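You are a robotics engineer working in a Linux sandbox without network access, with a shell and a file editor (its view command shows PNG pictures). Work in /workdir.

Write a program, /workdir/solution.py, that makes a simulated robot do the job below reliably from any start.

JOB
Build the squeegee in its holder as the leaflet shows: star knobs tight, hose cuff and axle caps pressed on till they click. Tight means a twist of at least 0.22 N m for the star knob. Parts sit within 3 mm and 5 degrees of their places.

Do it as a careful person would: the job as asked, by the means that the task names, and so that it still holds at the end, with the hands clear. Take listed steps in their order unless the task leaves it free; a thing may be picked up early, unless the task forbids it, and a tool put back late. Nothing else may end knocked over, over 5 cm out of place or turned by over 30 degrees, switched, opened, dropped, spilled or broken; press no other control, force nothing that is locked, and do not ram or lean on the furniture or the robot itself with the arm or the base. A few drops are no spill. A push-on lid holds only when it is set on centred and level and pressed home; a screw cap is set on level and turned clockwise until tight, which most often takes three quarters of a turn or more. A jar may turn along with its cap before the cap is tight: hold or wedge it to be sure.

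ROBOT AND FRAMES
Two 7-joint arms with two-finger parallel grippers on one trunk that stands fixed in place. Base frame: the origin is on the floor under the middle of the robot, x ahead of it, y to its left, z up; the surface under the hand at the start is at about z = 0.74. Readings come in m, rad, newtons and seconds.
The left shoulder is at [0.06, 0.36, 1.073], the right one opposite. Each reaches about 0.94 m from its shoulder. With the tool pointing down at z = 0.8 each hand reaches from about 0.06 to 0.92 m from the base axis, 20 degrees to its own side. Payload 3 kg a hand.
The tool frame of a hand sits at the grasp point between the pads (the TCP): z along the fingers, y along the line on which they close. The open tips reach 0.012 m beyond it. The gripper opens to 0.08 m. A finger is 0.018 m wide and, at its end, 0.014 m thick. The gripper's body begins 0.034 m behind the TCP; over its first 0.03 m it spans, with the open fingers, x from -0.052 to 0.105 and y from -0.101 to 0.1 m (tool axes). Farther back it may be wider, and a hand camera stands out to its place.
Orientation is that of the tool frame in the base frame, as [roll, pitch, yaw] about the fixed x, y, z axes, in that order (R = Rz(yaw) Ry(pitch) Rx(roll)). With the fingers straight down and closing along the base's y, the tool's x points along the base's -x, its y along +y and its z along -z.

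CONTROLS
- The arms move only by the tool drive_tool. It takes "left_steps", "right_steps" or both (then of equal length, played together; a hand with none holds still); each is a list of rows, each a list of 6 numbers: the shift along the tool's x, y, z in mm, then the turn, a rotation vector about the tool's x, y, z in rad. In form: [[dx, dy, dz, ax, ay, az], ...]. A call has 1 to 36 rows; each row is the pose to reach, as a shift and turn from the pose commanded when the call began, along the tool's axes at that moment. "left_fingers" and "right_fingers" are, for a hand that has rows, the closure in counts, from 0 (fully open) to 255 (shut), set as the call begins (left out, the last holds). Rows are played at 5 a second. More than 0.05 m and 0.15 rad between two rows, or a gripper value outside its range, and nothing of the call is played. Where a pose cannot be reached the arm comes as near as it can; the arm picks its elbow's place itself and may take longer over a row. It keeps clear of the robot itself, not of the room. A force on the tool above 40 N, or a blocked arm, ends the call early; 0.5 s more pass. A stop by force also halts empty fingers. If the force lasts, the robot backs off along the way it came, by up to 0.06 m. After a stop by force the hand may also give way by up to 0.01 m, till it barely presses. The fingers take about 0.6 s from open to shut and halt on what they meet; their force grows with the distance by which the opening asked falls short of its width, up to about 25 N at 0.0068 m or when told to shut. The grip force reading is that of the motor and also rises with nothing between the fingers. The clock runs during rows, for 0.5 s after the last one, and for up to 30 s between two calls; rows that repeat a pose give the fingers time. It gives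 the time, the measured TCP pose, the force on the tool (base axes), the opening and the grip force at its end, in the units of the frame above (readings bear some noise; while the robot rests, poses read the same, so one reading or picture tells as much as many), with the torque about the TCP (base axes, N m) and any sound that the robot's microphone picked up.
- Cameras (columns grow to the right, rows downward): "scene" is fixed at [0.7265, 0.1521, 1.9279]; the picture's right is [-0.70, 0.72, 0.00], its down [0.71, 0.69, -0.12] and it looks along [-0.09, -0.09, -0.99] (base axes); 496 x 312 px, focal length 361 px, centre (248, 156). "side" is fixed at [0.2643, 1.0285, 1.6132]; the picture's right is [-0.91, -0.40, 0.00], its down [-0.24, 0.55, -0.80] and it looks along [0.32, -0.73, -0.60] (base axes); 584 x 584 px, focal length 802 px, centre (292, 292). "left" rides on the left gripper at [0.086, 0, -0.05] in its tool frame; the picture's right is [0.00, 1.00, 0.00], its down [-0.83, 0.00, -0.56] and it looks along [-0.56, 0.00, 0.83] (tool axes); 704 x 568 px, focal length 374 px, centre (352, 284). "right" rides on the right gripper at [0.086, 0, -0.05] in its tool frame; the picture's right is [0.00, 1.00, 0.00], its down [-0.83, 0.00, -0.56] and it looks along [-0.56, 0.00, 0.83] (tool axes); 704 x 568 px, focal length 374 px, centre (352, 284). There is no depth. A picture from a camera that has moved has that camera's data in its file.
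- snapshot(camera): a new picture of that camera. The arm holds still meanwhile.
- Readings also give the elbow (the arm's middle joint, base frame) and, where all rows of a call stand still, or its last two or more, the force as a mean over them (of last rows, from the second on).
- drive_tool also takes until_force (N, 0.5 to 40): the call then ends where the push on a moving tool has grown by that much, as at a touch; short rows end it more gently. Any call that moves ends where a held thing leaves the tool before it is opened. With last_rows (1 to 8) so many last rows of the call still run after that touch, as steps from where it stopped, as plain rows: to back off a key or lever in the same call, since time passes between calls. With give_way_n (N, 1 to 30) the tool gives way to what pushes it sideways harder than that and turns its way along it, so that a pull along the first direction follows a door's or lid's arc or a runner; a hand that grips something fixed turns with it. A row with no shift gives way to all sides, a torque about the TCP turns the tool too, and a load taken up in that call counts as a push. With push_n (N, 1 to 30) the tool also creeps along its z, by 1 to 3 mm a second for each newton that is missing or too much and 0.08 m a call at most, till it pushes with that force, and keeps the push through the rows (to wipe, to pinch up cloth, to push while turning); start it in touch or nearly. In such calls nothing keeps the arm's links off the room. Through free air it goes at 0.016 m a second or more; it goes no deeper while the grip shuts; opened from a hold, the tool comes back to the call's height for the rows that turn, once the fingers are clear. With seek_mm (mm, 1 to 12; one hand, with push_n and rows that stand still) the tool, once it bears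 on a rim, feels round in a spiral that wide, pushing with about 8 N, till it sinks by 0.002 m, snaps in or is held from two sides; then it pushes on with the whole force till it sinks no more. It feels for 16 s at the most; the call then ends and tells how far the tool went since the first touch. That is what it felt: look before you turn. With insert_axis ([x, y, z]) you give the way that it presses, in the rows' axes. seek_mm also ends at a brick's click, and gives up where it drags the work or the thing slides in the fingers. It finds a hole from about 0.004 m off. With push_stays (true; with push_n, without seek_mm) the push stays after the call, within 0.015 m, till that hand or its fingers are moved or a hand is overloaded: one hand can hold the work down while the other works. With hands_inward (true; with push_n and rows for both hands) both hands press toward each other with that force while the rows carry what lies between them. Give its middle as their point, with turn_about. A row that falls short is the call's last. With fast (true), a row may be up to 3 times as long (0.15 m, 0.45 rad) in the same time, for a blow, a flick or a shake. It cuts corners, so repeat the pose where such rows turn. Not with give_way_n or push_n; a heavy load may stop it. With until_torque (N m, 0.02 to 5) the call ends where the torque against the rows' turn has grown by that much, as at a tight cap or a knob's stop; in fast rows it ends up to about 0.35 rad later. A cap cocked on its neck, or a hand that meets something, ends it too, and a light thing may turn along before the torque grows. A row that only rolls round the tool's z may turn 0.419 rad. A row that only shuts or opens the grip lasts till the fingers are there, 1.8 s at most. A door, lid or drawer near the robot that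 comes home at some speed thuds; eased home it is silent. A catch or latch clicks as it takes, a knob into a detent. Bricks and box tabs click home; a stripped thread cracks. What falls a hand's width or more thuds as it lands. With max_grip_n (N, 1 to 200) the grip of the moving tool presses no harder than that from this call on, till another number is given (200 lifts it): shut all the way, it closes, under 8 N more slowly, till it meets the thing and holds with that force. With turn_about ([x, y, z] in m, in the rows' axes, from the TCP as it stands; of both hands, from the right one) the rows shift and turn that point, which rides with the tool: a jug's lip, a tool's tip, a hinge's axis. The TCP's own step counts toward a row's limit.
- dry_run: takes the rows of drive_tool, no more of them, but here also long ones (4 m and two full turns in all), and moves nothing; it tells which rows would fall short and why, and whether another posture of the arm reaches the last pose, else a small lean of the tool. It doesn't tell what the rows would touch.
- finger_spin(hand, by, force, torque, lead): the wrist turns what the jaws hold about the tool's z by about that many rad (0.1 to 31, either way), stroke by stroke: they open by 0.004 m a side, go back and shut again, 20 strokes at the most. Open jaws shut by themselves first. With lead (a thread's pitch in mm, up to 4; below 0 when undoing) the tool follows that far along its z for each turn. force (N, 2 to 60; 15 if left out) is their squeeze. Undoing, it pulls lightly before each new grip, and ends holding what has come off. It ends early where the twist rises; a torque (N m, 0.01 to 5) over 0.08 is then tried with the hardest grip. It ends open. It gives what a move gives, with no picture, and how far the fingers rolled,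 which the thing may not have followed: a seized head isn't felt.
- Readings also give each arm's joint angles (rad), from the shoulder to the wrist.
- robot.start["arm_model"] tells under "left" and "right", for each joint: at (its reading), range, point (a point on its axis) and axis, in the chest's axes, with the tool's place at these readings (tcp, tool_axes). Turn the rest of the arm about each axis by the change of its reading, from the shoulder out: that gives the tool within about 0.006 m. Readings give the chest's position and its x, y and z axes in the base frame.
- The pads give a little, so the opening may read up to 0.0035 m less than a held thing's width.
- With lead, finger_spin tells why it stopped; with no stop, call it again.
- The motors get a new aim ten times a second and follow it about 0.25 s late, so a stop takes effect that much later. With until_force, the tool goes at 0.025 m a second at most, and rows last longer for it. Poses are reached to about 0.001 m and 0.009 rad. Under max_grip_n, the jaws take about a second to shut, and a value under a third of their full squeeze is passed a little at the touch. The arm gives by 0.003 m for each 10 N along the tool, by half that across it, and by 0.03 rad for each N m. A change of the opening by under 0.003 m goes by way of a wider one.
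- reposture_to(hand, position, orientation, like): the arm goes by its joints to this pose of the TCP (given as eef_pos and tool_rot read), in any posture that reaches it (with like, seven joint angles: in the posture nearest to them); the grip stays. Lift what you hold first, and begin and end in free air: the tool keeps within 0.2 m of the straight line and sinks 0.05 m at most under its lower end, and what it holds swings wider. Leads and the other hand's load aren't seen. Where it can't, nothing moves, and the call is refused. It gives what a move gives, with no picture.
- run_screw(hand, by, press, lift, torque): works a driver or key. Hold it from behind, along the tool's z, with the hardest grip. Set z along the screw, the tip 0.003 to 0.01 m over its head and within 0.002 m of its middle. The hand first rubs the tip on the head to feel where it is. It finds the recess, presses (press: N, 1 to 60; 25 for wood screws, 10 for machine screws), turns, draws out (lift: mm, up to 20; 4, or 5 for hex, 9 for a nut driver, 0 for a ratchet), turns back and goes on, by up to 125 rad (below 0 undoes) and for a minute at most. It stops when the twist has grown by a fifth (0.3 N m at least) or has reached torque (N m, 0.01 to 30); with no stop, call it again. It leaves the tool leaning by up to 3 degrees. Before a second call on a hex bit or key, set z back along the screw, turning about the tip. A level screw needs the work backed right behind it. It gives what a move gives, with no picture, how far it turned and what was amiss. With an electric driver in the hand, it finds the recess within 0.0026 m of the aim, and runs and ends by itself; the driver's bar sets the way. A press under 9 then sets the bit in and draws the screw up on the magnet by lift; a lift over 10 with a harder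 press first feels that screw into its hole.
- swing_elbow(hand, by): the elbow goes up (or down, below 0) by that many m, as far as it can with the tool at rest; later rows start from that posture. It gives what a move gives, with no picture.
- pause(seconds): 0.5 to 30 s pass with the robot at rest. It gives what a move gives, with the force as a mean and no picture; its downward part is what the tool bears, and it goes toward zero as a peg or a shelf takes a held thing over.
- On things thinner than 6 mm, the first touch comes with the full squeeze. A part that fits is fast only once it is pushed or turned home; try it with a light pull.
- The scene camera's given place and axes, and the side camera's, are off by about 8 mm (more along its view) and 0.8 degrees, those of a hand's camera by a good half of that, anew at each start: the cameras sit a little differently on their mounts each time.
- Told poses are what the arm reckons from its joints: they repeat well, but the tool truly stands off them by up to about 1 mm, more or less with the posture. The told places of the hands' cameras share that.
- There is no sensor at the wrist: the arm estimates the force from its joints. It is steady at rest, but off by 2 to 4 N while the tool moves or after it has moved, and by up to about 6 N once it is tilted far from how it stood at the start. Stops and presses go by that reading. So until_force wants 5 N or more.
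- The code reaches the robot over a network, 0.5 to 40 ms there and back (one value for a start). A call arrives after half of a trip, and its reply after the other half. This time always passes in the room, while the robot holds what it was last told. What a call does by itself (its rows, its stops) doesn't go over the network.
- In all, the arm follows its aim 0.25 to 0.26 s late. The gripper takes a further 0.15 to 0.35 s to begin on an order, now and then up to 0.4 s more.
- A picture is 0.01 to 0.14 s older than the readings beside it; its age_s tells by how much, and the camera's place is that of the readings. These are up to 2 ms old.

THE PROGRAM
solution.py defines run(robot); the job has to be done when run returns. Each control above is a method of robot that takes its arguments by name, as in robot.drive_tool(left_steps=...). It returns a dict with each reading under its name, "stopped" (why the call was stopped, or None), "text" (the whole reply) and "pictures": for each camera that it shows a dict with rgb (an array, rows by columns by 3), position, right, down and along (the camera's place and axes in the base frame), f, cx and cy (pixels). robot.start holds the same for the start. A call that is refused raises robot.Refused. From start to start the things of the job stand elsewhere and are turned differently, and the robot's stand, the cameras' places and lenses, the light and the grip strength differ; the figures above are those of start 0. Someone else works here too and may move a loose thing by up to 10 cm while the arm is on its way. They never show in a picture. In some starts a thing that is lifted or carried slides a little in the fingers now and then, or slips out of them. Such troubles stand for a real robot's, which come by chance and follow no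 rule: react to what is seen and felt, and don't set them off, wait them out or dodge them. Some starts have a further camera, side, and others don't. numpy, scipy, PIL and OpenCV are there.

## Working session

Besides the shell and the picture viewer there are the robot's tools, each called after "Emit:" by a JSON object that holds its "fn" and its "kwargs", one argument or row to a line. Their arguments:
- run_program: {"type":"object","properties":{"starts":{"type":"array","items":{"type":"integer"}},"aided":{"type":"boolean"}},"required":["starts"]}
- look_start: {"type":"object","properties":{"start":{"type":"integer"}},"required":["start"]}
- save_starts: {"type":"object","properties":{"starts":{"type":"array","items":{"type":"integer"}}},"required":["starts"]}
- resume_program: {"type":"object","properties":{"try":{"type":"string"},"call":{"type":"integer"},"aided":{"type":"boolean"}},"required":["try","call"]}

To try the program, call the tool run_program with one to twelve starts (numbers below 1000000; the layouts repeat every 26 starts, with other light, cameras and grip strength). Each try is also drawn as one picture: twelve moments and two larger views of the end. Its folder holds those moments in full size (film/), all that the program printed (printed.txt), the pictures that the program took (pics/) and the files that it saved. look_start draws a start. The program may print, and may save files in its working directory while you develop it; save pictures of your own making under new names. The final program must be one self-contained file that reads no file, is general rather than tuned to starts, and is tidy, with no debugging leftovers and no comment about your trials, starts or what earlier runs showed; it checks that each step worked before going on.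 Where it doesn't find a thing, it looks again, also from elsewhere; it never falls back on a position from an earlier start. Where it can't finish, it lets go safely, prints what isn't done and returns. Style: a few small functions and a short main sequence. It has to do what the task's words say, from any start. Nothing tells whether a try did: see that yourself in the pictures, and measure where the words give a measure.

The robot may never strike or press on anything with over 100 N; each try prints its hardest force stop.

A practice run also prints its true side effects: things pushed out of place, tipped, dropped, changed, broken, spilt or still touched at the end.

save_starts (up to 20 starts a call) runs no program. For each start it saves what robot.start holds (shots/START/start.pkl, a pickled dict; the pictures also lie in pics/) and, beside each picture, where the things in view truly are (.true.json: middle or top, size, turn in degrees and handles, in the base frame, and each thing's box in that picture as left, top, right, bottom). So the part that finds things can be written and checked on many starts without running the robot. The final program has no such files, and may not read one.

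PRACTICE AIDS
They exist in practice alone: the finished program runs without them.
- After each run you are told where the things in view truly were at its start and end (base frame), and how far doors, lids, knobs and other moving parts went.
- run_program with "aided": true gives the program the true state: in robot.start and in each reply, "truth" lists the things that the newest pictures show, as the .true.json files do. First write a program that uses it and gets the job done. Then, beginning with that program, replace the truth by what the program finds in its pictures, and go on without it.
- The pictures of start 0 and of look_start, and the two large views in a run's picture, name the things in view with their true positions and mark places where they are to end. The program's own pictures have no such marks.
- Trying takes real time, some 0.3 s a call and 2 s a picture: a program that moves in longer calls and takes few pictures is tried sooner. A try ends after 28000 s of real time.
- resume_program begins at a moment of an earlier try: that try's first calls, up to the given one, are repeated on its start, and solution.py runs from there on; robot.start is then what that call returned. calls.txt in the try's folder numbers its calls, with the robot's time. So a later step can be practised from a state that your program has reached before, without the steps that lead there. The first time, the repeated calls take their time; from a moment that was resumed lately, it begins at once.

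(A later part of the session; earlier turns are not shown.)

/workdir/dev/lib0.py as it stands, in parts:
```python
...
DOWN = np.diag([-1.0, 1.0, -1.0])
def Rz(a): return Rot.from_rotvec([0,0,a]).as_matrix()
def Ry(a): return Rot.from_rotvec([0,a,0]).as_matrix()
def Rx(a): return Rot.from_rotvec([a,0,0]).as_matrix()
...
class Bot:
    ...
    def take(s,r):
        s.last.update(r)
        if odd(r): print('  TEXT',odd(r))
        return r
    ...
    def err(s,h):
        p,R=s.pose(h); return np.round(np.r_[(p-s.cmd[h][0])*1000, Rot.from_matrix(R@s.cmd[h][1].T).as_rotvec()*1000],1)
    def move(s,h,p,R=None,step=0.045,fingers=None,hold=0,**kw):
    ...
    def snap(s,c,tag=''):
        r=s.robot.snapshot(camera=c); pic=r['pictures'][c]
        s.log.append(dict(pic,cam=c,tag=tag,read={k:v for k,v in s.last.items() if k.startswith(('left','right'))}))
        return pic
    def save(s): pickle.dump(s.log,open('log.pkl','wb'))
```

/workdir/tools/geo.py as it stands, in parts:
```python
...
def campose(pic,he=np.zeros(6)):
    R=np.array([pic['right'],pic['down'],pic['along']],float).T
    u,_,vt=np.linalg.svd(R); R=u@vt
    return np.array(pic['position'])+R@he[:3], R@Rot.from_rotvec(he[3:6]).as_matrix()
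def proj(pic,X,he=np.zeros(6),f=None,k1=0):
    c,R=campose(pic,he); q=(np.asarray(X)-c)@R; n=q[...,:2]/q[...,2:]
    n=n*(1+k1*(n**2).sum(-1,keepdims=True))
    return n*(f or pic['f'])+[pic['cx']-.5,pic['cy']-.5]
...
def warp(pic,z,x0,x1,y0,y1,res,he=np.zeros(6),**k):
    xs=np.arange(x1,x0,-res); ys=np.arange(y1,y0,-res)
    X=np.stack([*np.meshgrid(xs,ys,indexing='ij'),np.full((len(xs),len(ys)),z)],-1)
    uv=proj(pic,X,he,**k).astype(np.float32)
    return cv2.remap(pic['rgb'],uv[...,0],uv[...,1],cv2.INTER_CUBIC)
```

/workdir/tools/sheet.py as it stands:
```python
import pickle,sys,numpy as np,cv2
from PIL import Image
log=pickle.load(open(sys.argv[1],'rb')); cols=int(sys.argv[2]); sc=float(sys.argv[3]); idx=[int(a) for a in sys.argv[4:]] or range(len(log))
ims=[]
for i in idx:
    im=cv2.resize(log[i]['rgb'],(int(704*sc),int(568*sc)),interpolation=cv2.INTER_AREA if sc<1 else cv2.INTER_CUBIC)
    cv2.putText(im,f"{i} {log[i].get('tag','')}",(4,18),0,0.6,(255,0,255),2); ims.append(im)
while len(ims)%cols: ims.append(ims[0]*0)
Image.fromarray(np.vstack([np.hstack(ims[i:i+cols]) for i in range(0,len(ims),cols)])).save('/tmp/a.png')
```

View /tmp/a.png

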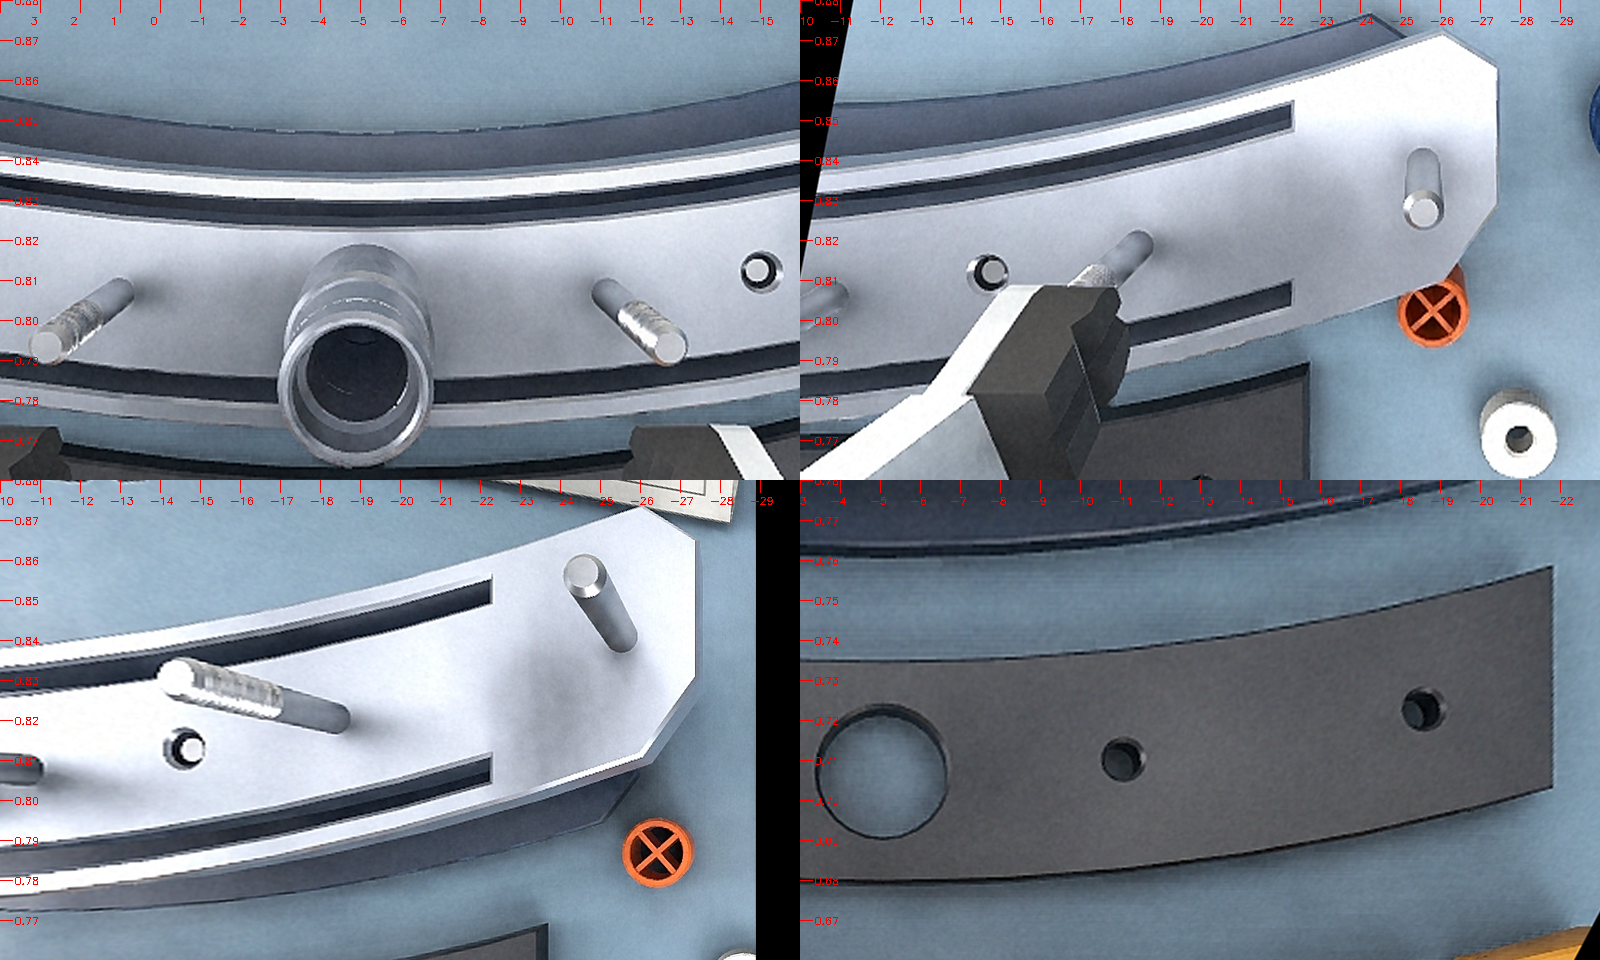

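View /tmp/b.png

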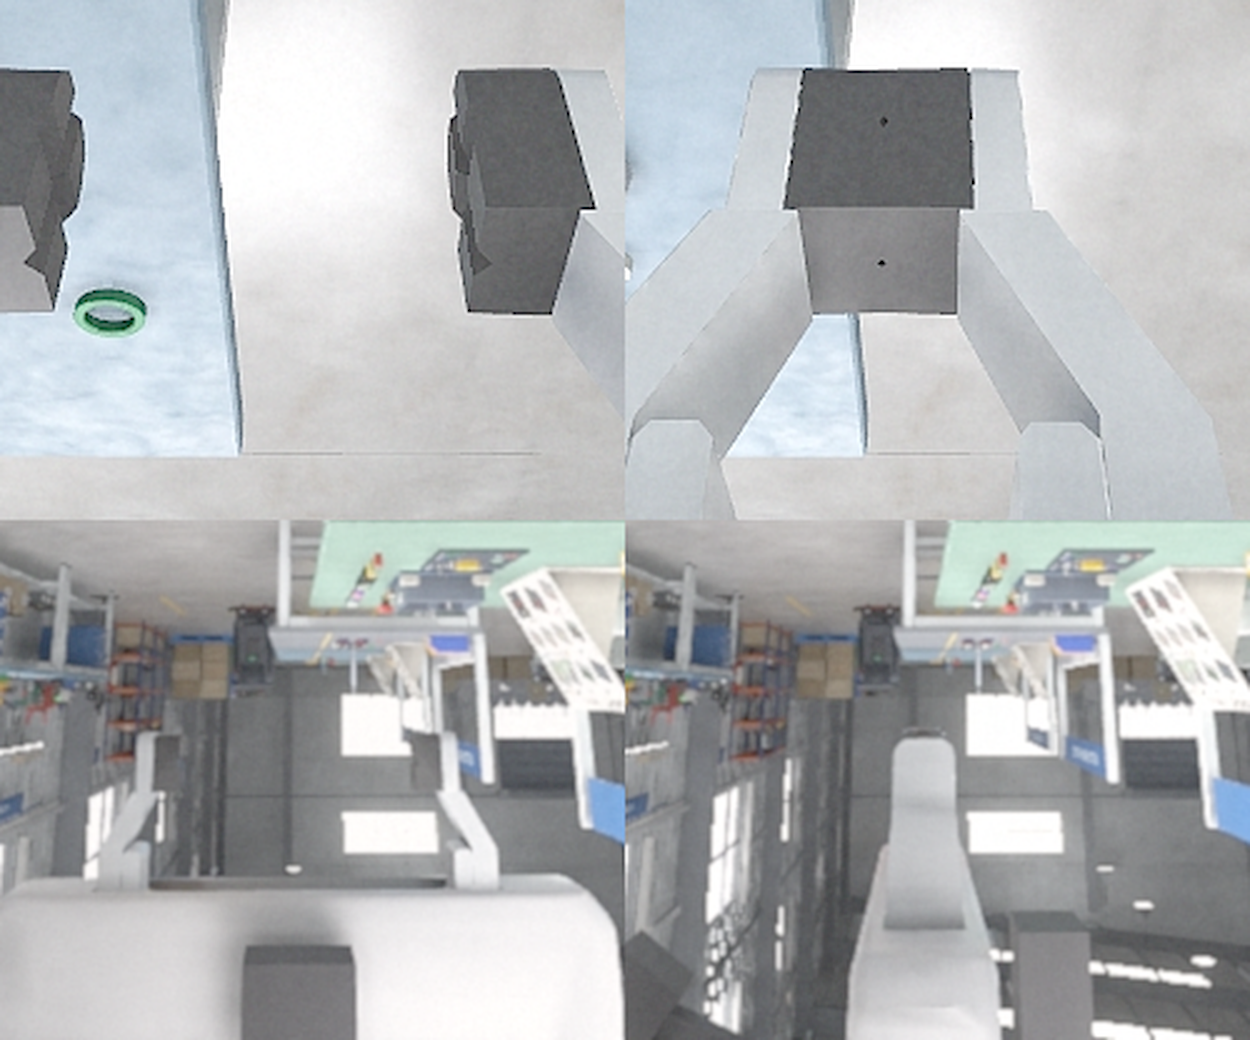

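```bash
cd /workdir; cat > tools/edge.py <<'E'
from geo import *
def sample(img,uv): return cv2.remap(img,uv[...,0].astype(np.float32),uv[...,1].astype(np.float32),cv2.INTER_LINEAR,borderMode=cv2.BORDER_REPLICATE)
def search(img,uv,n,reach):
    t=np.arange(-reach-1.5,reach+1.6,0.5)
    tan=n[:,::-1]*[1,-1]
    prof=sum(sample(img,uv[:,None]+k*tan[:,None]+t[None,:,None]*n[:,None]) for k in (-1,0,1))/3
    g=prof[:,2:]-prof[:,:-2]; t=t[1:-1]
    k=np.argmax((g*np.exp(-0.3*(t/reach)**2))[:,1:-1],1)+1; i=np.arange(len(uv))
    a,b,c=g[i,k-1],g[i,k],g[i,k+1]
    ok=(b>=a)&(b>=c)
    off=t[k]+0.5*np.clip(0.5*(a-c)/np.minimum(a-2*b+c,-1e-6),-1,1)
    return off,b*ok
def fingermask(uv):
    u=abs(uv[:,0]-345); v=uv[:,1]
    return (v>375)&(u>130)&(v>375+(u-240)*0.9)
E
cat > /tmp/t.py <<'E'
import sys; sys.path.insert(0,'tools')
from edge import *
from PIL import Image
L=pickle.load(open('runs/005_start0/log.pkl','rb'))
V=[L[i] for i in (1,2,3,4,5,6,7,8,9,12,13,14,15,22,23,24,25,26,27,28)]
for v in V: v['g']=cv2.GaussianBlur(v['rgb'].astype(np.float32).mean(2),(0,0),0.7)
names='x y z yaw c c4 so si hw end pin pinr'.split()
x0=np.array([0.804,-0.051,0.789,0,0.83,0.5,-0.022,0.022,0.003,0.172,0.1,0.0045])
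def model(x):
    bx,by,bz,yaw,c,c4,so,si,hw,end,pin,pinr=x
    cur=lambda y:c*y*y+c4*y**4
    P=[];N=[]
    y=np.linspace(-0.168,0.168,60)
    for s in (so,si):
        for k in (-1,1):
            P.append(np.c_[cur(y)+s+k*hw,y,0*y]); N.append(k*np.c_[1+0*y,-2*c*y,0*y])
        for k in (-1,1):
            a=np.linspace(-.0018,.0018,5)
            P.append(np.c_[cur(end)+s+a,k*end+0*a,0*a]); N.append(np.c_[0*a,k+0*a,0*a])
    P=np.vstack(P);N=np.vstack(N); R=Rot.from_rotvec([0,0,yaw]).as_matrix()
    return P@R.T+[bx,by,bz],N@R.T
he0={'right':np.array([4.7,3.9,0.5,-2.4,-3.6,-0.6])/1000,'left':np.array([-1.06,1.24,3.4,-4.07,8.4,-5.9])/1000}
nb=len(x0)
def vproj(z,i,P):
    v=V[i]; he=z[nb:nb+6] if v['cam']=='right' else z[nb+6:nb+12]
    return proj(v,P+z[nb+12+3*i:nb+15+3*i],he)
z0=np.r_[x0,he0['right'],he0['left'],np.zeros(3*len(V))]; z=z0.copy()
sig=np.r_[[.01]*4,.2,.3,[.003]*6,[.005]*12,[0.0003]*(3*len(V))]
for reach in (5,3,2,2):
    P,N=model(z[:nb]); obs=[]
    T=np.cross(N,[0,0,1])
    for i,v in enumerate(V):
        uv=vproj(z,i,P); t=vproj(z,i,P+1e-4*T)-uv; n=t[:,::-1]*[1,-1]; n/=np.linalg.norm(n,axis=1,keepdims=True)
        n*=np.sign(((vproj(z,i,P+1e-4*N)-uv)*n).sum(1))[:,None]
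        off,st=search(v['g'],uv,n,reach)
        ok=(st>12)&(uv[:,0]>6)&(uv[:,0]<698)&(uv[:,1]>6)&(uv[:,1]<560)&~fingermask(uv)
        obs.append((ok,(uv+off[:,None]*n)[ok],n[ok]))
    def res(z,split=False):
        P,_=model(z[:nb]); r=[((vproj(z,i,P[ok])-q)*n).sum(1) for i,(ok,q,n) in enumerate(obs)]
        return r if split else np.r_[np.concatenate(r),(z-z0)/sig*1.0]
    s=least_squares(res,z,loss='soft_l1',f_scale=0.5,x_scale=sig,max_nfev=10); z=s.x
print(dict(zip(names,np.round(z[:nb],4).tolist())));print(z[nb:nb+12].reshape(2,6)*1000)
for i,r in enumerate(res(z,True)): print(i,V[i]['cam'],len(r),round(np.median(abs(r)),2),np.round(z[nb+12+3*i:nb+15+3*i]*1000,2))
np.save('/tmp/z.npy',z)
E
python3 /tmp/t.py
```

```text
{'x': 0.8046, 'y': -0.0502, 'z': 0.7919, 'yaw': -0.0022, 'c': 0.8452, 'c4': 0.1567, 'so': -0.022, 'si': 0.022, 'hw': 0.0032, 'end': 0.1727, 'pin': 0.1, 'pinr': 0.0045}
[[ 4.4414  4.0436  0.5644 -3.1448 -2.4876  0.0808]
 [-1.1182  1.9912 -0.0657 -3.5859  9.0249 -3.4181]]
0 right 108 0.48 [-0.85 -0.04  0.01]
1 right 225 0.38 [-0.27  0.13  0.26]
2 right 179 0.3 [ 0.15 -0.23  0.14]
3 right 159 0.31 [-0.09 -0.12  0.03]
4 right 165 0.23 [0.09 0.02 0.09]
5 right 115 0.37 [0.25 0.26 0.16]
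6 right 61 0.3 [ 0.06 -0.08  0.04]
7 right 186 0.54 [-0.16 -0.48  0.15]
8 right 169 0.39 [-0.35  0.08 -0.17]
9 right 87 0.72 [ 0.03  0.05 -0.04]
10 right 195 0.5 [ 0.45 -0.02 -0.21]
11 right 135 0.57 [ 0.08 -0.92 -0.15]
12 right 229 0.18 [ 0.07 -0.14 -0.61]
13 left 41 0.23 [-0.65 -0.25 -0.05]
14 left 161 0.21 [ 0.06  0.08 -0.03]
15 left 136 0.29 [-0.07  0.62  0.04]
16 left 139 0.31 [-0.24  0.19  0.01]
17 left 123 0.32 [0.31 0.33 0.04]
18 left 56 0.26 [-0.02 -0.12  0.08]
19 left 143 0.41 [ 0.12  0.23 -1.03]
```

```bash
cd /workdir; cat > tools/meas.py <<'E'
from edge import *
from PIL import Image
HE={'right':np.array([4.44,4.04,0.56,-3.14,-2.49,0.08])/1000,'left':np.array([-1.12,1.99,-0.07,-3.59,9.02,-3.42])/1000}
def side(pic,c,w,z0,z1,res,he=None,ax=None):
    """picture laid on the upright plane through c that faces the camera"""
    he=HE[pic['cam']] if he is None else he
    cp,_=campose(pic,he); d=np.array(c[:2])-cp[:2]; d/=np.linalg.norm(d); u=np.array([d[1],-d[0]]) if ax is None else np.array(ax)
    a=np.arange(-w,w,res); zs=np.arange(z1,z0,-res)
    X=np.zeros((len(zs),len(a),3)); X[...,:2]=np.array(c[:2])+a[None,:,None]*u; X[...,2]=zs[:,None]
    uv=proj(pic,X,he).astype(np.float32); im=cv2.remap(pic['rgb'],uv[...,0],uv[...,1],cv2.INTER_CUBIC)
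    for k in range(int(np.ceil(z0*1000)),int(z1*1000)+1):
        r=int(round((z1-k/1000)/res)); cv2.line(im,(0,r),(10 if k%5==0 else 4,r),(255,0,0),1)
        if k%10==0: cv2.putText(im,str(k),(12,r+4),0,0.4,(255,0,0),1)
    for k in range(-int(w*1000),int(w*1000)+1):
        q=int(round((k/1000+w)/res)); cv2.line(im,(q,0),(q,20 if k==0 else 10 if k%5==0 else 4),(255,0,0),1)
    return im
def circles(pic,c,prof,size,zoom,he=None,zc=None):
    he=HE[pic['cam']] if he is None else he
    m=np.round(proj(pic,[c[0],c[1],zc or np.mean([p[1] for p in prof])],he)).astype(int)
    M=np.array([[zoom,0,size/2-zoom*m[0]],[0,zoom,size/2-zoom*m[1]]],float)
    im=cv2.warpAffine(pic['rgb'],M,(size,size),flags=cv2.INTER_CUBIC)
    a=np.linspace(0,2*np.pi,25)
    for r,z in prof:
        uv=proj(pic,np.c_[c[0]+r*np.cos(a),c[1]+r*np.sin(a),z+0*a],he)@M[:,:2].T+M[:,2]
        for q in uv: cv2.circle(im,tuple(np.round(q).astype(int).tolist()),1,(255,0,255),-1)
    return im
def show(rows,f='/tmp/a.png'):
    rows=[np.hstack([np.pad(i,((0,max(j.shape[0] for j in r)-i.shape[0]),(0,2),(0,0))) for i in r]) for r in rows]
    W=max(r.shape[1] for r in rows)
    Image.fromarray(np.vstack([np.pad(r,((0,2),(0,W-r.shape[1]),(0,0))) for r in rows])).save(f)
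E
cat > /tmp/t.py <<'E'
import sys; sys.path.insert(0,'tools')
from meas import *
L=pickle.load(open('runs/005_start0/log.pkl','rb'))
sag=lambda y:0.6-np.sqrt(0.36-y*y)
at=lambda y:[0.8046+sag(y)+0.0022*y,-0.0502+y]
show([[side(L[13],at(0),0.024,0.775,0.86,0.0002),side(L[13],at(0.06),0.012,0.775,0.86,0.0002),side(L[13],at(-0.06),0.012,0.775,0.86,0.0002),side(L[12],at(-0.135),0.012,0.775,0.86,0.0002),side(L[12],at(-0.205),0.012,0.775,0.86,0.0002),side(L[13],[0.774,0.03],0.012,0.735,0.82,0.0002),side(L[12],[0.835,-0.318],0.03,0.735,0.82,0.0002)],
 [circles(L[i],at(0),[(.015,.792),(.014,.839),(.012,.839)],300,3) for i in (3,4,9,15)],
 [circles(L[i],at(y),[(.004,.792),(.003,.825)],200,3) for i,y in ((3,.06),(3,-.06),(6,-.135),(8,-.135),(7,-.205),(8,-.205))]])
E
python3 /tmp/t.py
```

```text
(no output)
```

View /tmp/a.png

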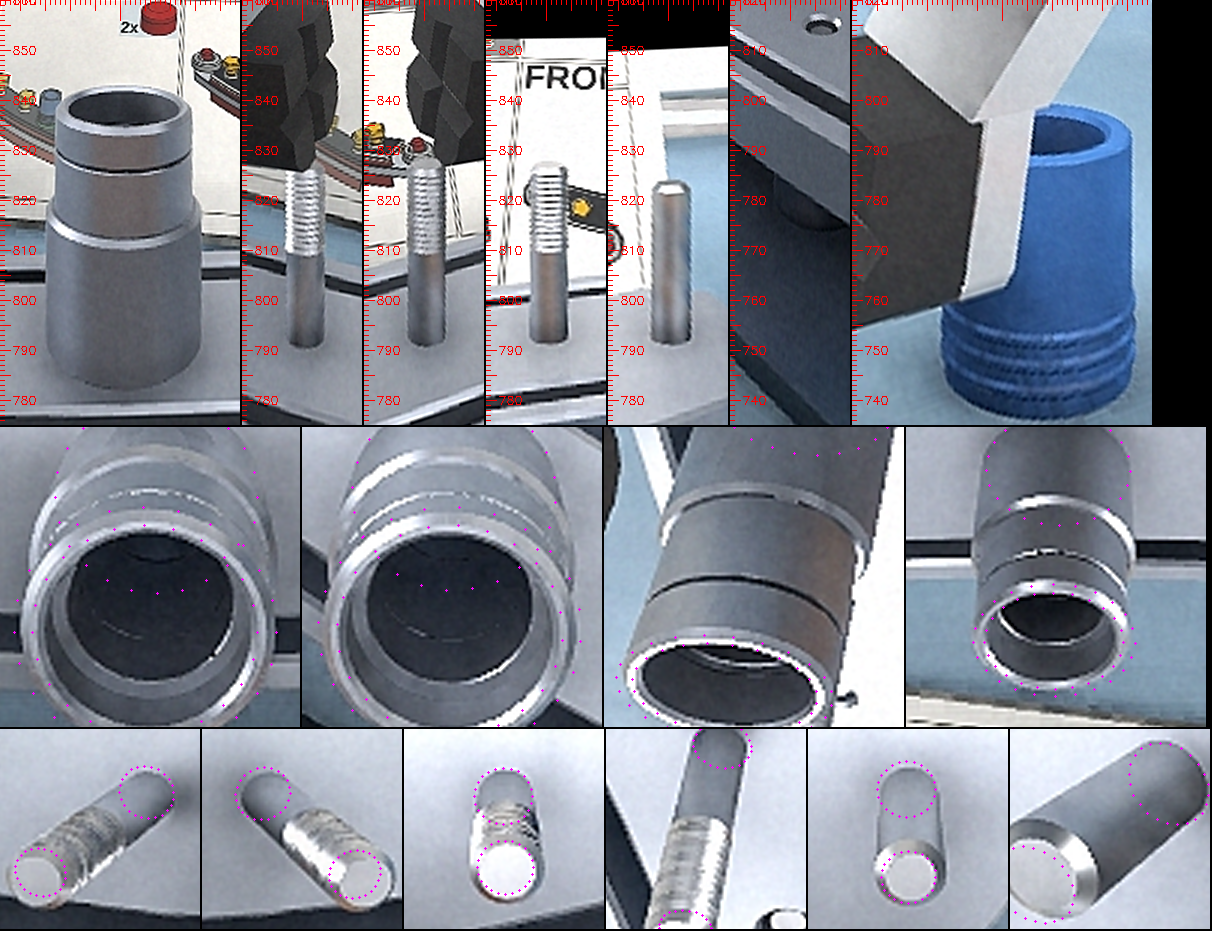

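```bash
cd /workdir
cat > /tmp/t.py <<'E'
import sys; sys.path.insert(0,'tools')
from meas import *
L=pickle.load(open('runs/005_start0/log.pkl','rb'))
sag=lambda y:0.6-np.sqrt(0.36-y*y)
c,s=np.cos(np.radians(4)),np.sin(np.radians(4))
e=np.array([0.597+0.012*c+0.17*s,-0.077+0.012*s-0.17*c])
show([[side(L[11],e,0.02,0.735,0.8,0.00015,ax=[c,s]),side(L[8],[0.669,-0.22],0.02,0.735,0.8,0.00015,ax=[1,0]),side(L[12],[0.669,-0.229],0.03,0.735,0.8,0.00015,ax=[0,-1]),
 warp(L[10],0.789,0.58,0.665,-0.19,-0.15,0.0002,HE['right'])],
 [side(L[12],[0.739,-0.286],0.018,0.728,0.765,0.00015),side(L[12],[0.785,-0.259],0.018,0.728,0.765,0.00015),side(L[9],[0.69,-0.4],0.018,0.728,0.765,0.00015)[:,:0],side(L[1],[0.69,-0.4],0.018,0.72,0.78,0.0002),side(L[14],[0.889,0.221],0.024,0.728,0.775,0.0002),side(L[20],[0.623,0.431],0.028,0.728,0.765,0.0002)],
 [warp(L[i],z,x-.03,x+.03,y-.03,y+.03,0.00025,HE[L[i]['cam']]) for i,x,y,z in ((0,.765,-.351,.766),(0,.717,-.593,.757),(21,.689,.285,.757),(21,.623,.431,.748),(0,.69,-.4,.761),(7,.833,-.32,.795))]])
E
python3 /tmp/t.py
```

```text
(no output)
```

View /tmp/a.png

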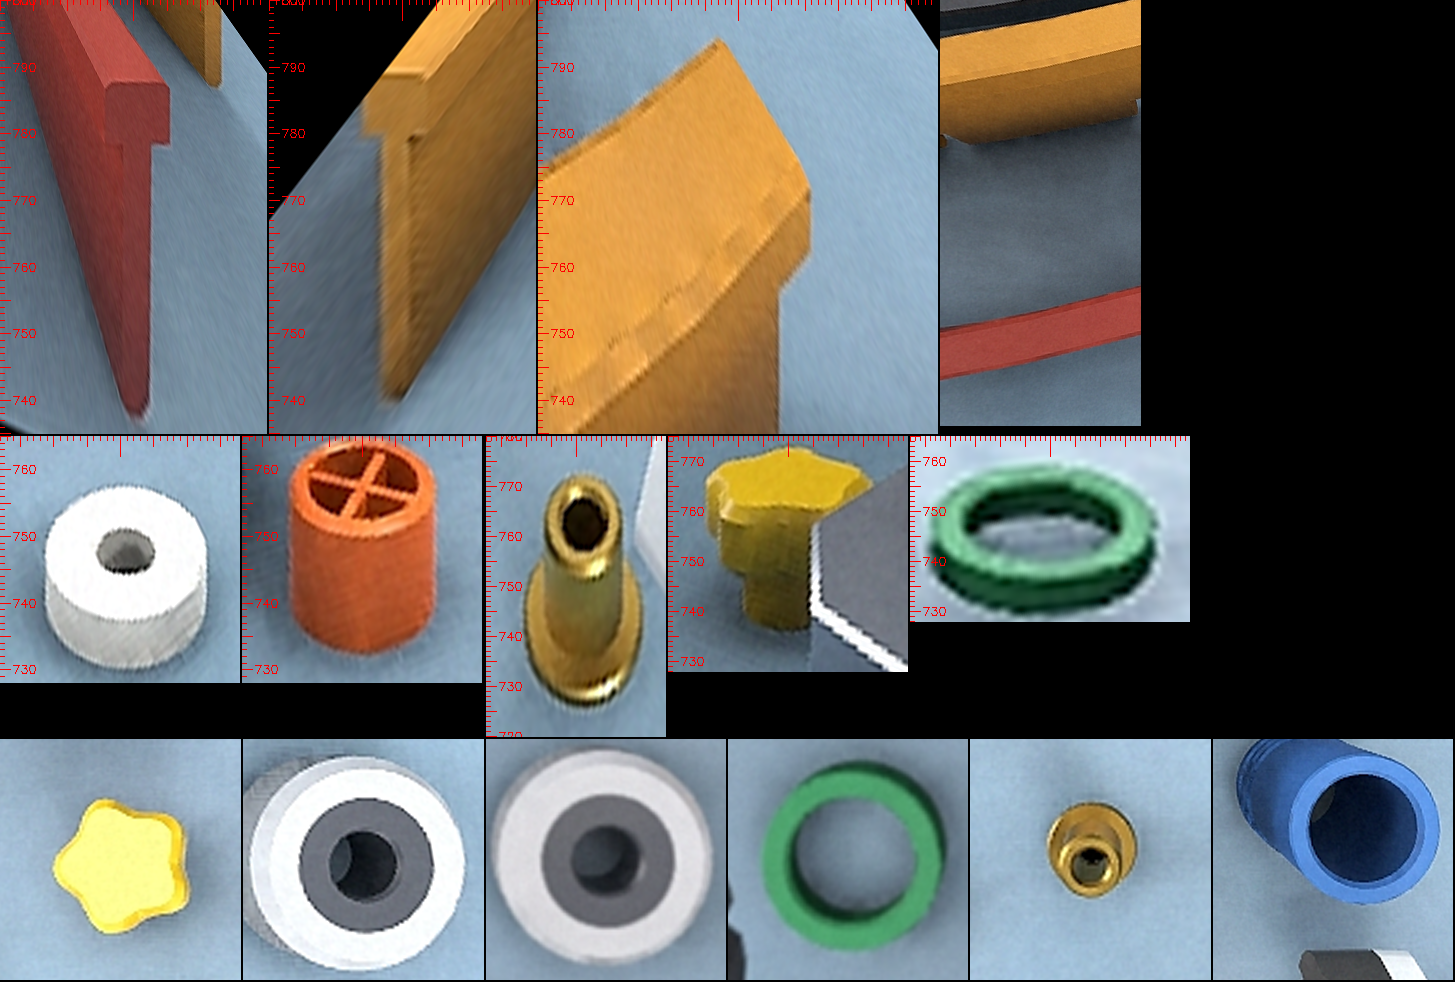

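```bash
cd /workdir
cat >> dev/lib0.py <<'E'
pi=np.pi
def ori(yaw,lean,roll=0): return Rz(yaw)@Ry(lean)@Rx(roll)@DOWN
def wrist(h,p,R):
    v=np.array([0.06,0.36 if h=='left' else -0.36,1.073])-(np.array(p)-0.207*R[:,2]); a=v@R[:,2]
    return np.hypot(a,np.linalg.norm(v-a*R[:,2])-0.088)
def cnt(w): return int(round(255*(1-w/0.08)))
def st(b,h,tag=''):
    r=b.last; print(tag,'t',r['t'],'p',np.array(r[h+'_eef_pos']),'e',b.err(h),'F',r[h+'_ft_force'],'T',r[h+'_ft_torque'],'w',r[h+'_gripper_width'],r[h+'_grip_force'])
sag=lambda y:0.6-np.sqrt(0.36-y*y)
E
cat > dev/e4.py <<'E'
def run(robot):
    b=Bot(robot); h='right'
    s=-0.098; a=np.radians(4)
    c=np.array([0.597,-0.077,0.7845])+Rz(a)@[-0.0122+sag(s),s,0]
    yaw=pi/2+a-np.arcsin(s/0.6)
    b.move('left',[0.55,0.3,0.95],ori(-pi/2,0))
    b.move('left',[0.60,0.17,0.88],ori(-pi/2,-0.6),hold=2)
    for roll in (0,0.35,0.55):
        R=ori(yaw,0,roll); print(R[:,2])
        b.move(h,c+[0,0,0.1],R,fingers=cnt(0.03))
        b.move(h,c,R,hold=2); st(b,h,'at')
        b.move(h,c,R,fingers=255,hold=6); st(b,h,'shut')
        b.snap('left','shut')
        b.move(h,c+[0,0,0.04],R,hold=3,step=0.02); st(b,h,'up')
        b.snap('left','up'); b.snap(h,'up')
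        b.take(robot.pause(seconds=15)); st(b,h,'wait')
        b.snap('left','wait'); b.snap(h,'wait')
        b.move(h,c+[0,0,0.0005],R,hold=2,step=0.01); st(b,h,'down')
        b.move(h,c+[0,0,0.0005],R,fingers=cnt(0.03),hold=4)
        b.move(h,c+[0,0,0.1],R)
    b.save()
E
cat dev/lib0.py dev/e4.py > solution.py
```

```text
(no output)
```

Emit:
{"fn": "run_program", "kwargs": {
  "starts": [0]
}}

```text
start 0: the program ran to its end; ended at 89 s after 41 calls; force stops 0; side effects: none; picture: runs/006_start0/film.png
truly, at the start (base frame, m): notched rubber strip middle [0.657, -0.05, 0.764], turned -90.0 degrees; plain rubber strip middle [0.597, -0.077, 0.764], turned -86.0 degrees; clamp cover middle [0.72, -0.05, 0.744], turned -90.0 degrees; thick washer middle [0.884, 0.318, 0.744], turned 49.0 degrees; thick washer middle [0.691, 0.377, 0.744], turned 38.0 degrees; thick washer middle [0.739, -0.286, 0.744], turned 111.0 degrees; thick washer middle [0.674, -0.349, 0.744], turned 84.0 degrees; flanged bush middle [0.67, 0.206, 0.75], turned 164.0 degrees; bumper wheel middle [0.689, 0.285, 0.748], turned 15.0 degrees; flanged bush middle [0.69, -0.4, 0.75], turned 142.0 degrees; bumper wheel middle [0.717, -0.593, 0.748], turned -27.0 degrees; neck seal middle [0.623, 0.431, 0.744], turned 15.0 degrees; debris grid middle [0.785, -0.259, 0.749], turned 41.0 degrees; star knob middle [0.721, 0.207, 0.753], turned -178.0 degrees; star knob middle [0.889, 0.221, 0.753], turned 33.0 degrees; star knob middle [0.765, -0.351, 0.753], turned -51.0 degrees
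truly, at the end (base frame, m): notched rubber strip middle [0.657, -0.05, 0.764], turned -91.0 degrees; plain rubber strip middle [0.588, -0.075, 0.764], turned -86.0 degrees; clamp cover middle [0.72, -0.05, 0.744], turned -90.0 degrees; thick washer middle [0.884, 0.318, 0.744], turned 49.0 degrees; thick washer middle [0.691, 0.377, 0.744], turned 38.0 degrees; thick washer middle [0.739, -0.286, 0.744], turned 111.0 degrees; thick washer middle [0.674, -0.349, 0.744], turned 84.0 degrees; flanged bush middle [0.67, 0.206, 0.75], turned 164.0 degrees; bumper wheel middle [0.689, 0.285, 0.748], turned 15.0 degrees; flanged bush middle [0.69, -0.4, 0.75], turned 142.0 degrees; bumper wheel middle [0.717, -0.593, 0.748], turned -27.0 degrees; neck seal middle [0.623, 0.431, 0.744], turned 15.0 degrees; debris grid middle [0.785, -0.259, 0.749], turned 41.0 degrees; star knob middle [0.721, 0.207, 0.753], turned -178.0 degrees; star knob middle [0.889, 0.221, 0.753], turned 33.0 degrees; star knob middle [0.765, -0.351, 0.753], turned -51.0 degrees
[ 0.  0. -1.]
at t 9.6 p [ 0.5998 -0.1756  0.7843] e [ 0.1 -0.5 -0.2  2.5 -2.1 -0.1] F [0.6, 1.5, 1.5] T [-0.15, -0.13, 0.12] w 0.0296 0.1
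shut t 11.9 p [ 0.5996 -0.1757  0.7844] e [-0.1 -0.6 -0.1  0.6 -2.5 -0.1] F [-0.4, 1.9, 1.9] T [0.29, -0.04, 0.24] w 0.0088 25.4
up t 13.7 p [ 0.5998 -0.1753  0.824 ] e [ 0.1 -0.2 -0.5 -1.9 -0.9 -0.1] F [0.5, 2.0, -0.1] T [-0.49, -0.01, 0.1] w 0.0088 24.7
wait t 29.4 p [ 0.5998 -0.1752  0.824 ] e [ 0.1 -0.1 -0.5 -1.9 -0.9 -0.1] F [0.6, 2.1, -0.3] T [-0.52, -0.02, 0.11] w 0.0088 24.8
down t 31.2 p [ 0.5994 -0.1751  0.7848] e [-0.3 -0.  -0.2  0.1 -0.4 -0.1] F [-0.5, 0.3, 0.2] T [-0.16, -0.19, 0.18] w 0.0088 24.8
[-0.3336 -0.0795 -0.9394]
at t 37.0 p [ 0.5997 -0.1754  0.7841] e [-0.  -0.3 -0.4  0.1 -0.4 -0.1] F [-0.7, 2.1, 1.6] T [-0.36, -0.24, 0.24] w 0.0299 0.1
shut t 39.5 p [ 0.6002 -0.1753  0.7853] e [ 0.5 -0.2  0.8  1.5 -6.2 -0.1] F [1.0, 1.8, 4.1] T [-0.27, -0.3, 0.18] w 0.0105 24.9
up t 41.3 p [ 0.5999 -0.1752  0.8241] e [ 0.2 -0.1 -0.4 -3.8 -1.3 -0.1] F [-1.2, 2.1, 1.0] T [-0.37, -0.35, 0.25] w 0.0102 24.8
wait t 56.9 p [ 0.5999 -0.1751  0.8241] e [ 0.2 -0.  -0.4 -3.8 -1.3 -0.1] F [-0.9, 2.3, 0.9] T [-0.42, -0.38, 0.25] w 0.0088 25.2
down t 58.8 p [ 0.6001 -0.1751  0.7874] e [ 0.4 -0.   2.4 11.   1.2  6.9] F [-2.6, 0.9, 8.8] T [-0.14, -0.1, 0.52] w 0.0088 24.7
[-0.5085 -0.1211 -0.8525]
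at t 65.2 p [ 0.6004 -0.1755  0.7863] e [ 0.7 -0.4  1.8 -1.4 -2.8 -0.1] F [-1.2, 0.4, 6.9] T [-0.18, -0.17, 0.36] w 0.0309 3.0
  STOP None [ 2.1 -0.   6.6  5.2 -4.3  4.9]
shut t 67.5 p [ 0.6018 -0.1751  0.7911] e [0. 0. 0. 0. 0. 0.] F [-2.9, -1.3, 17.5] T [-0.2, -0.24, 0.48] w 0.0105 24.9
  STOP None [-1.9 -0.  -6.6 -5.2  0.4 -3.1]
up t 69.1 p [ 0.5978 -0.1751  0.8179] e [0. 0. 0. 0. 0. 0.] F [0.0, 2.3, -0.2] T [-0.5, -0.05, 0.3] w 0.0105 24.8
wait t 84.7 p [ 0.5979 -0.1751  0.8179] e [0.1 0.  0.  0.  0.  0. ] F [0.0, 2.2, -0.3] T [-0.57, -0.06, 0.34] w 0.0102 24.7
  STOP None [ 1.9  0.5  6.3  7.9  1.5 -0.1]
down t 86.5 p [ 0.6016 -0.1746  0.7913] e [0. 0. 0. 0. 0. 0.] F [-2.8, 0.3, 16.6] T [-0.12, -0.22, 0.4] w 0.0102 25.4
  STOP None [ -1.9   0.2  -6.7 -10.8   2.2  -2.1]
```

```bash
cd /workdir; python3 tools/sheet.py runs/006_start0/log.pkl 5 0.5
```

```text
(no output)
```

View /tmp/a.png

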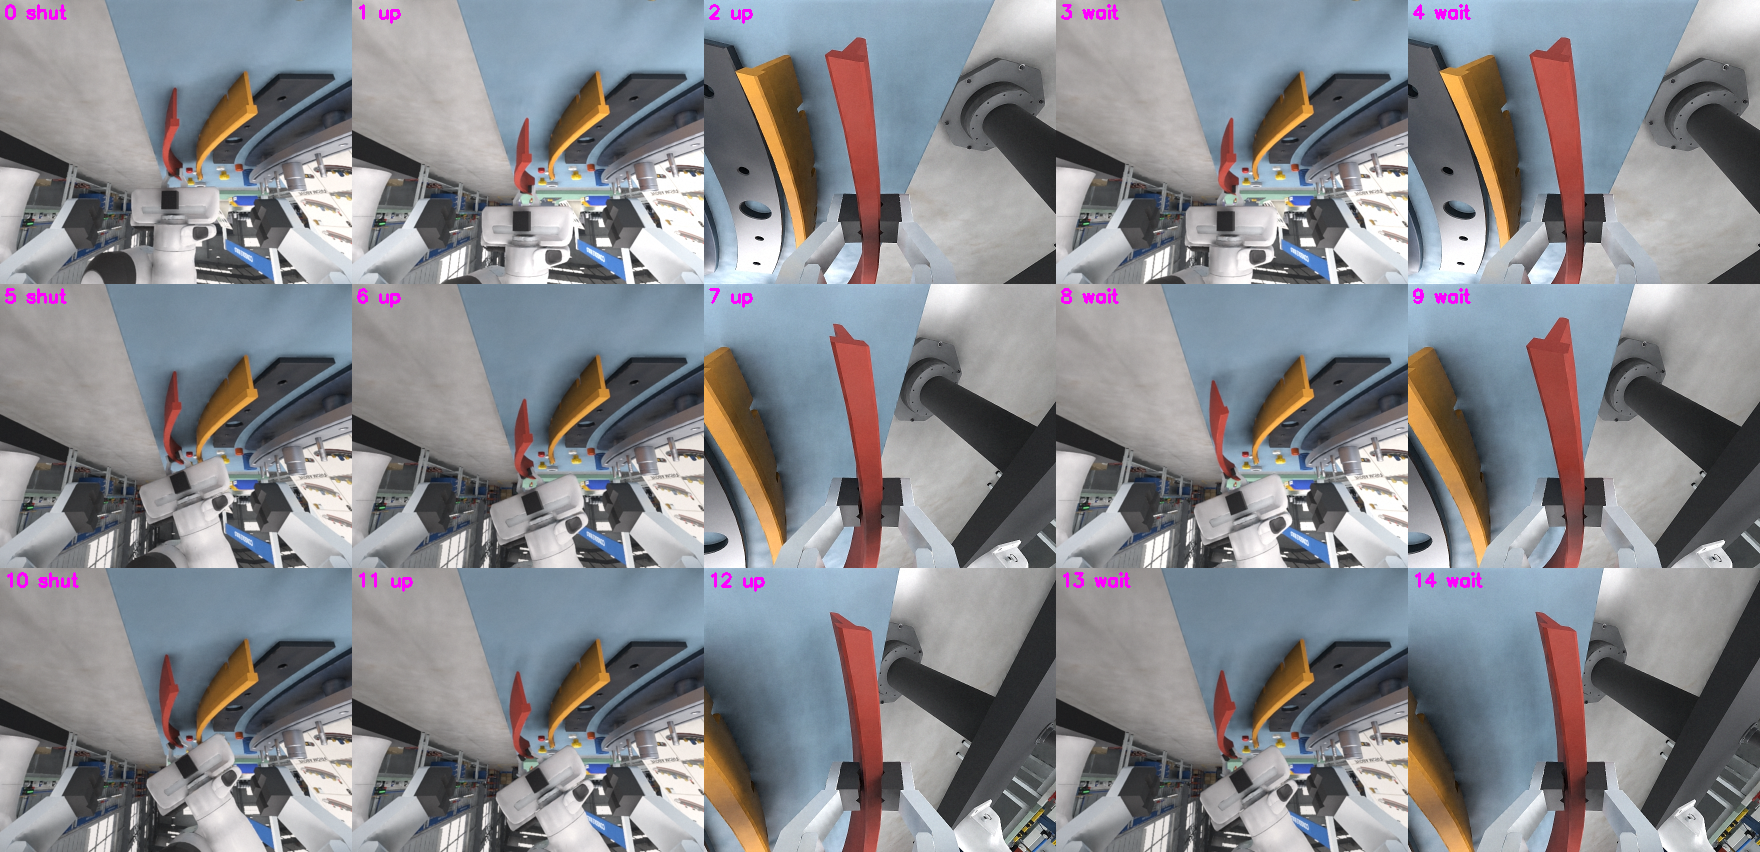

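```bash
cd /workdir
cat > /tmp/t.py <<'E'
exec(open('dev/lib0.py').read())
for name,dx,z in (('outer',-0.022,0.834),('inner',0.022,0.834),('cover',0,0.838)):
  for bx,by in ((0.8046,0),(0.8046,0.05),(0.8546,0),(0.8546,0.05)):
    o=[]
    for s in (0.03,0.06,0.098,0.13):
      for side in (0,0.25):
        p=np.array([bx+dx+sag(s),by+s,z]); yaw=-pi/2-np.arcsin(s/0.6)
        for t in np.arange(0,1,0.01):
            R=Ry(-t)@ori(yaw,-side)
            if wrist('left',p,R)<0.715: break
        o.append(round(t,2))
    print(name,bx,by,np.array(o))
E
python3 /tmp/t.py
```

```text
outer 0.8046 0 [0. 0. 0. 0. 0. 0. 0. 0.]
outer 0.8046 0.05 [0. 0. 0. 0. 0. 0. 0. 0.]
outer 0.8546 0 [0.23 0.14 0.17 0.11 0.12 0.09 0.1  0.09]
outer 0.8546 0.05 [0.11 0.05 0.07 0.03 0.04 0.02 0.03 0.04]
inner 0.8046 0 [0.19 0.11 0.14 0.07 0.09 0.06 0.07 0.06]
inner 0.8046 0.05 [0.08 0.01 0.04 0.   0.01 0.   0.   0.01]
inner 0.8546 0 [0.53 0.44 0.44 0.38 0.38 0.35 0.35 0.35]
inner 0.8546 0.05 [0.37 0.31 0.32 0.28 0.28 0.27 0.27 0.28]
cover 0.8046 0 [0.07 0.   0.02 0.   0.   0.   0.   0.  ]
cover 0.8046 0.05 [0. 0. 0. 0. 0. 0. 0. 0.]
cover 0.8546 0 [0.36 0.27 0.29 0.23 0.24 0.21 0.22 0.21]
cover 0.8546 0.05 [0.23 0.17 0.19 0.14 0.15 0.14 0.14 0.15]
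```

```bash
cd /workdir
cat > /tmp/t.py <<'E'
import sys; sys.path.insert(0,'tools')
from geo import *
import json
from PIL import Image
out={};tabs=[];crops=[]
for s in range(26):
    st=pickle.load(open(f'shots/{s}/start.pkl','rb'))
    for c in ('left','right'):
        p=st['pictures'][c]; im=p['rgb'].astype(np.float32)
        w=warp(p,0.74,0.6,0.95,p['position'][1]-.2,p['position'][1]+.2,0.004).reshape(-1,3).astype(float)
        w=w[(w[:,2]>w[:,0]*1.05)&(w.sum(1)>150)]
        tab=np.median(w,0); tabs.append(tab)
        n=im/tab*[135,163,188]
        if c=='left': crops.append(cv2.resize(np.clip(n,0,255).astype(np.uint8),(264,213),interpolation=cv2.INTER_AREA))
        for t in json.load(open(f'shots/{s}/pics/000_{c}.true.json'))['things']:
            l,u,r,b=t['box']
            if 'strip' in t['name'] or 'cover' in t['name']:
                q=n[max(u,0):b,max(l,0):r].reshape(-1,3)
                if len(q)<500: continue
                if 'plain' in t['name']: q=q[(q[:,0]>1.5*q[:,1])&(abs(q[:,1]-q[:,2])<0.25*q[:,1])]
                elif 'notch' in t['name']: q=q[(q[:,0]>1.5*q[:,2])&(q[:,1]>1.4*q[:,2])]
                else: q=q[(q.sum(1)<330)&(abs(q[:,0]-q[:,2])<20)]
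                if len(q)>100: out.setdefault(t['name'],[]).append(np.median(q,0))
                continue
            if b>380: continue
            q=n[u:b,l:r].reshape(-1,3); d=np.linalg.norm(q/q.sum(1,keepdims=True)-np.array([135,163,188])/486,axis=1)
            if 'washer' in t['name'] or 'wheel' in t['name']: d=q[:,0]
            if len(q): out.setdefault(t['name'],[]).append(np.median(q[d>=np.percentile(d,60)],0))
np.set_printoptions(precision=2)
f=lambda a:np.c_[np.log(a[:,0]/a[:,1]),np.log(a[:,2]/a[:,1]),a.mean(1)]
print('table',np.percentile(f(np.array(tabs)),[0,50,100],axis=0).T.round(2).tolist())
for k,v in out.items(): print(k,len(v),np.median(v,0).round(),np.percentile(f(np.array(v)),[2,50,98],axis=0).T.round(2).tolist())
crops=crops[:24]
Image.fromarray(np.vstack([np.hstack(crops[i:i+6]) for i in range(0,24,6)])).save('/tmp/a.png')
E
python3 /tmp/t.py
```

```text
Traceback (most recent call last):
  File "/tmp/t.py", line 16, in <module>
    l,u,r,b=t['box']
            ~^^^^^^^
KeyError: 'box'
```

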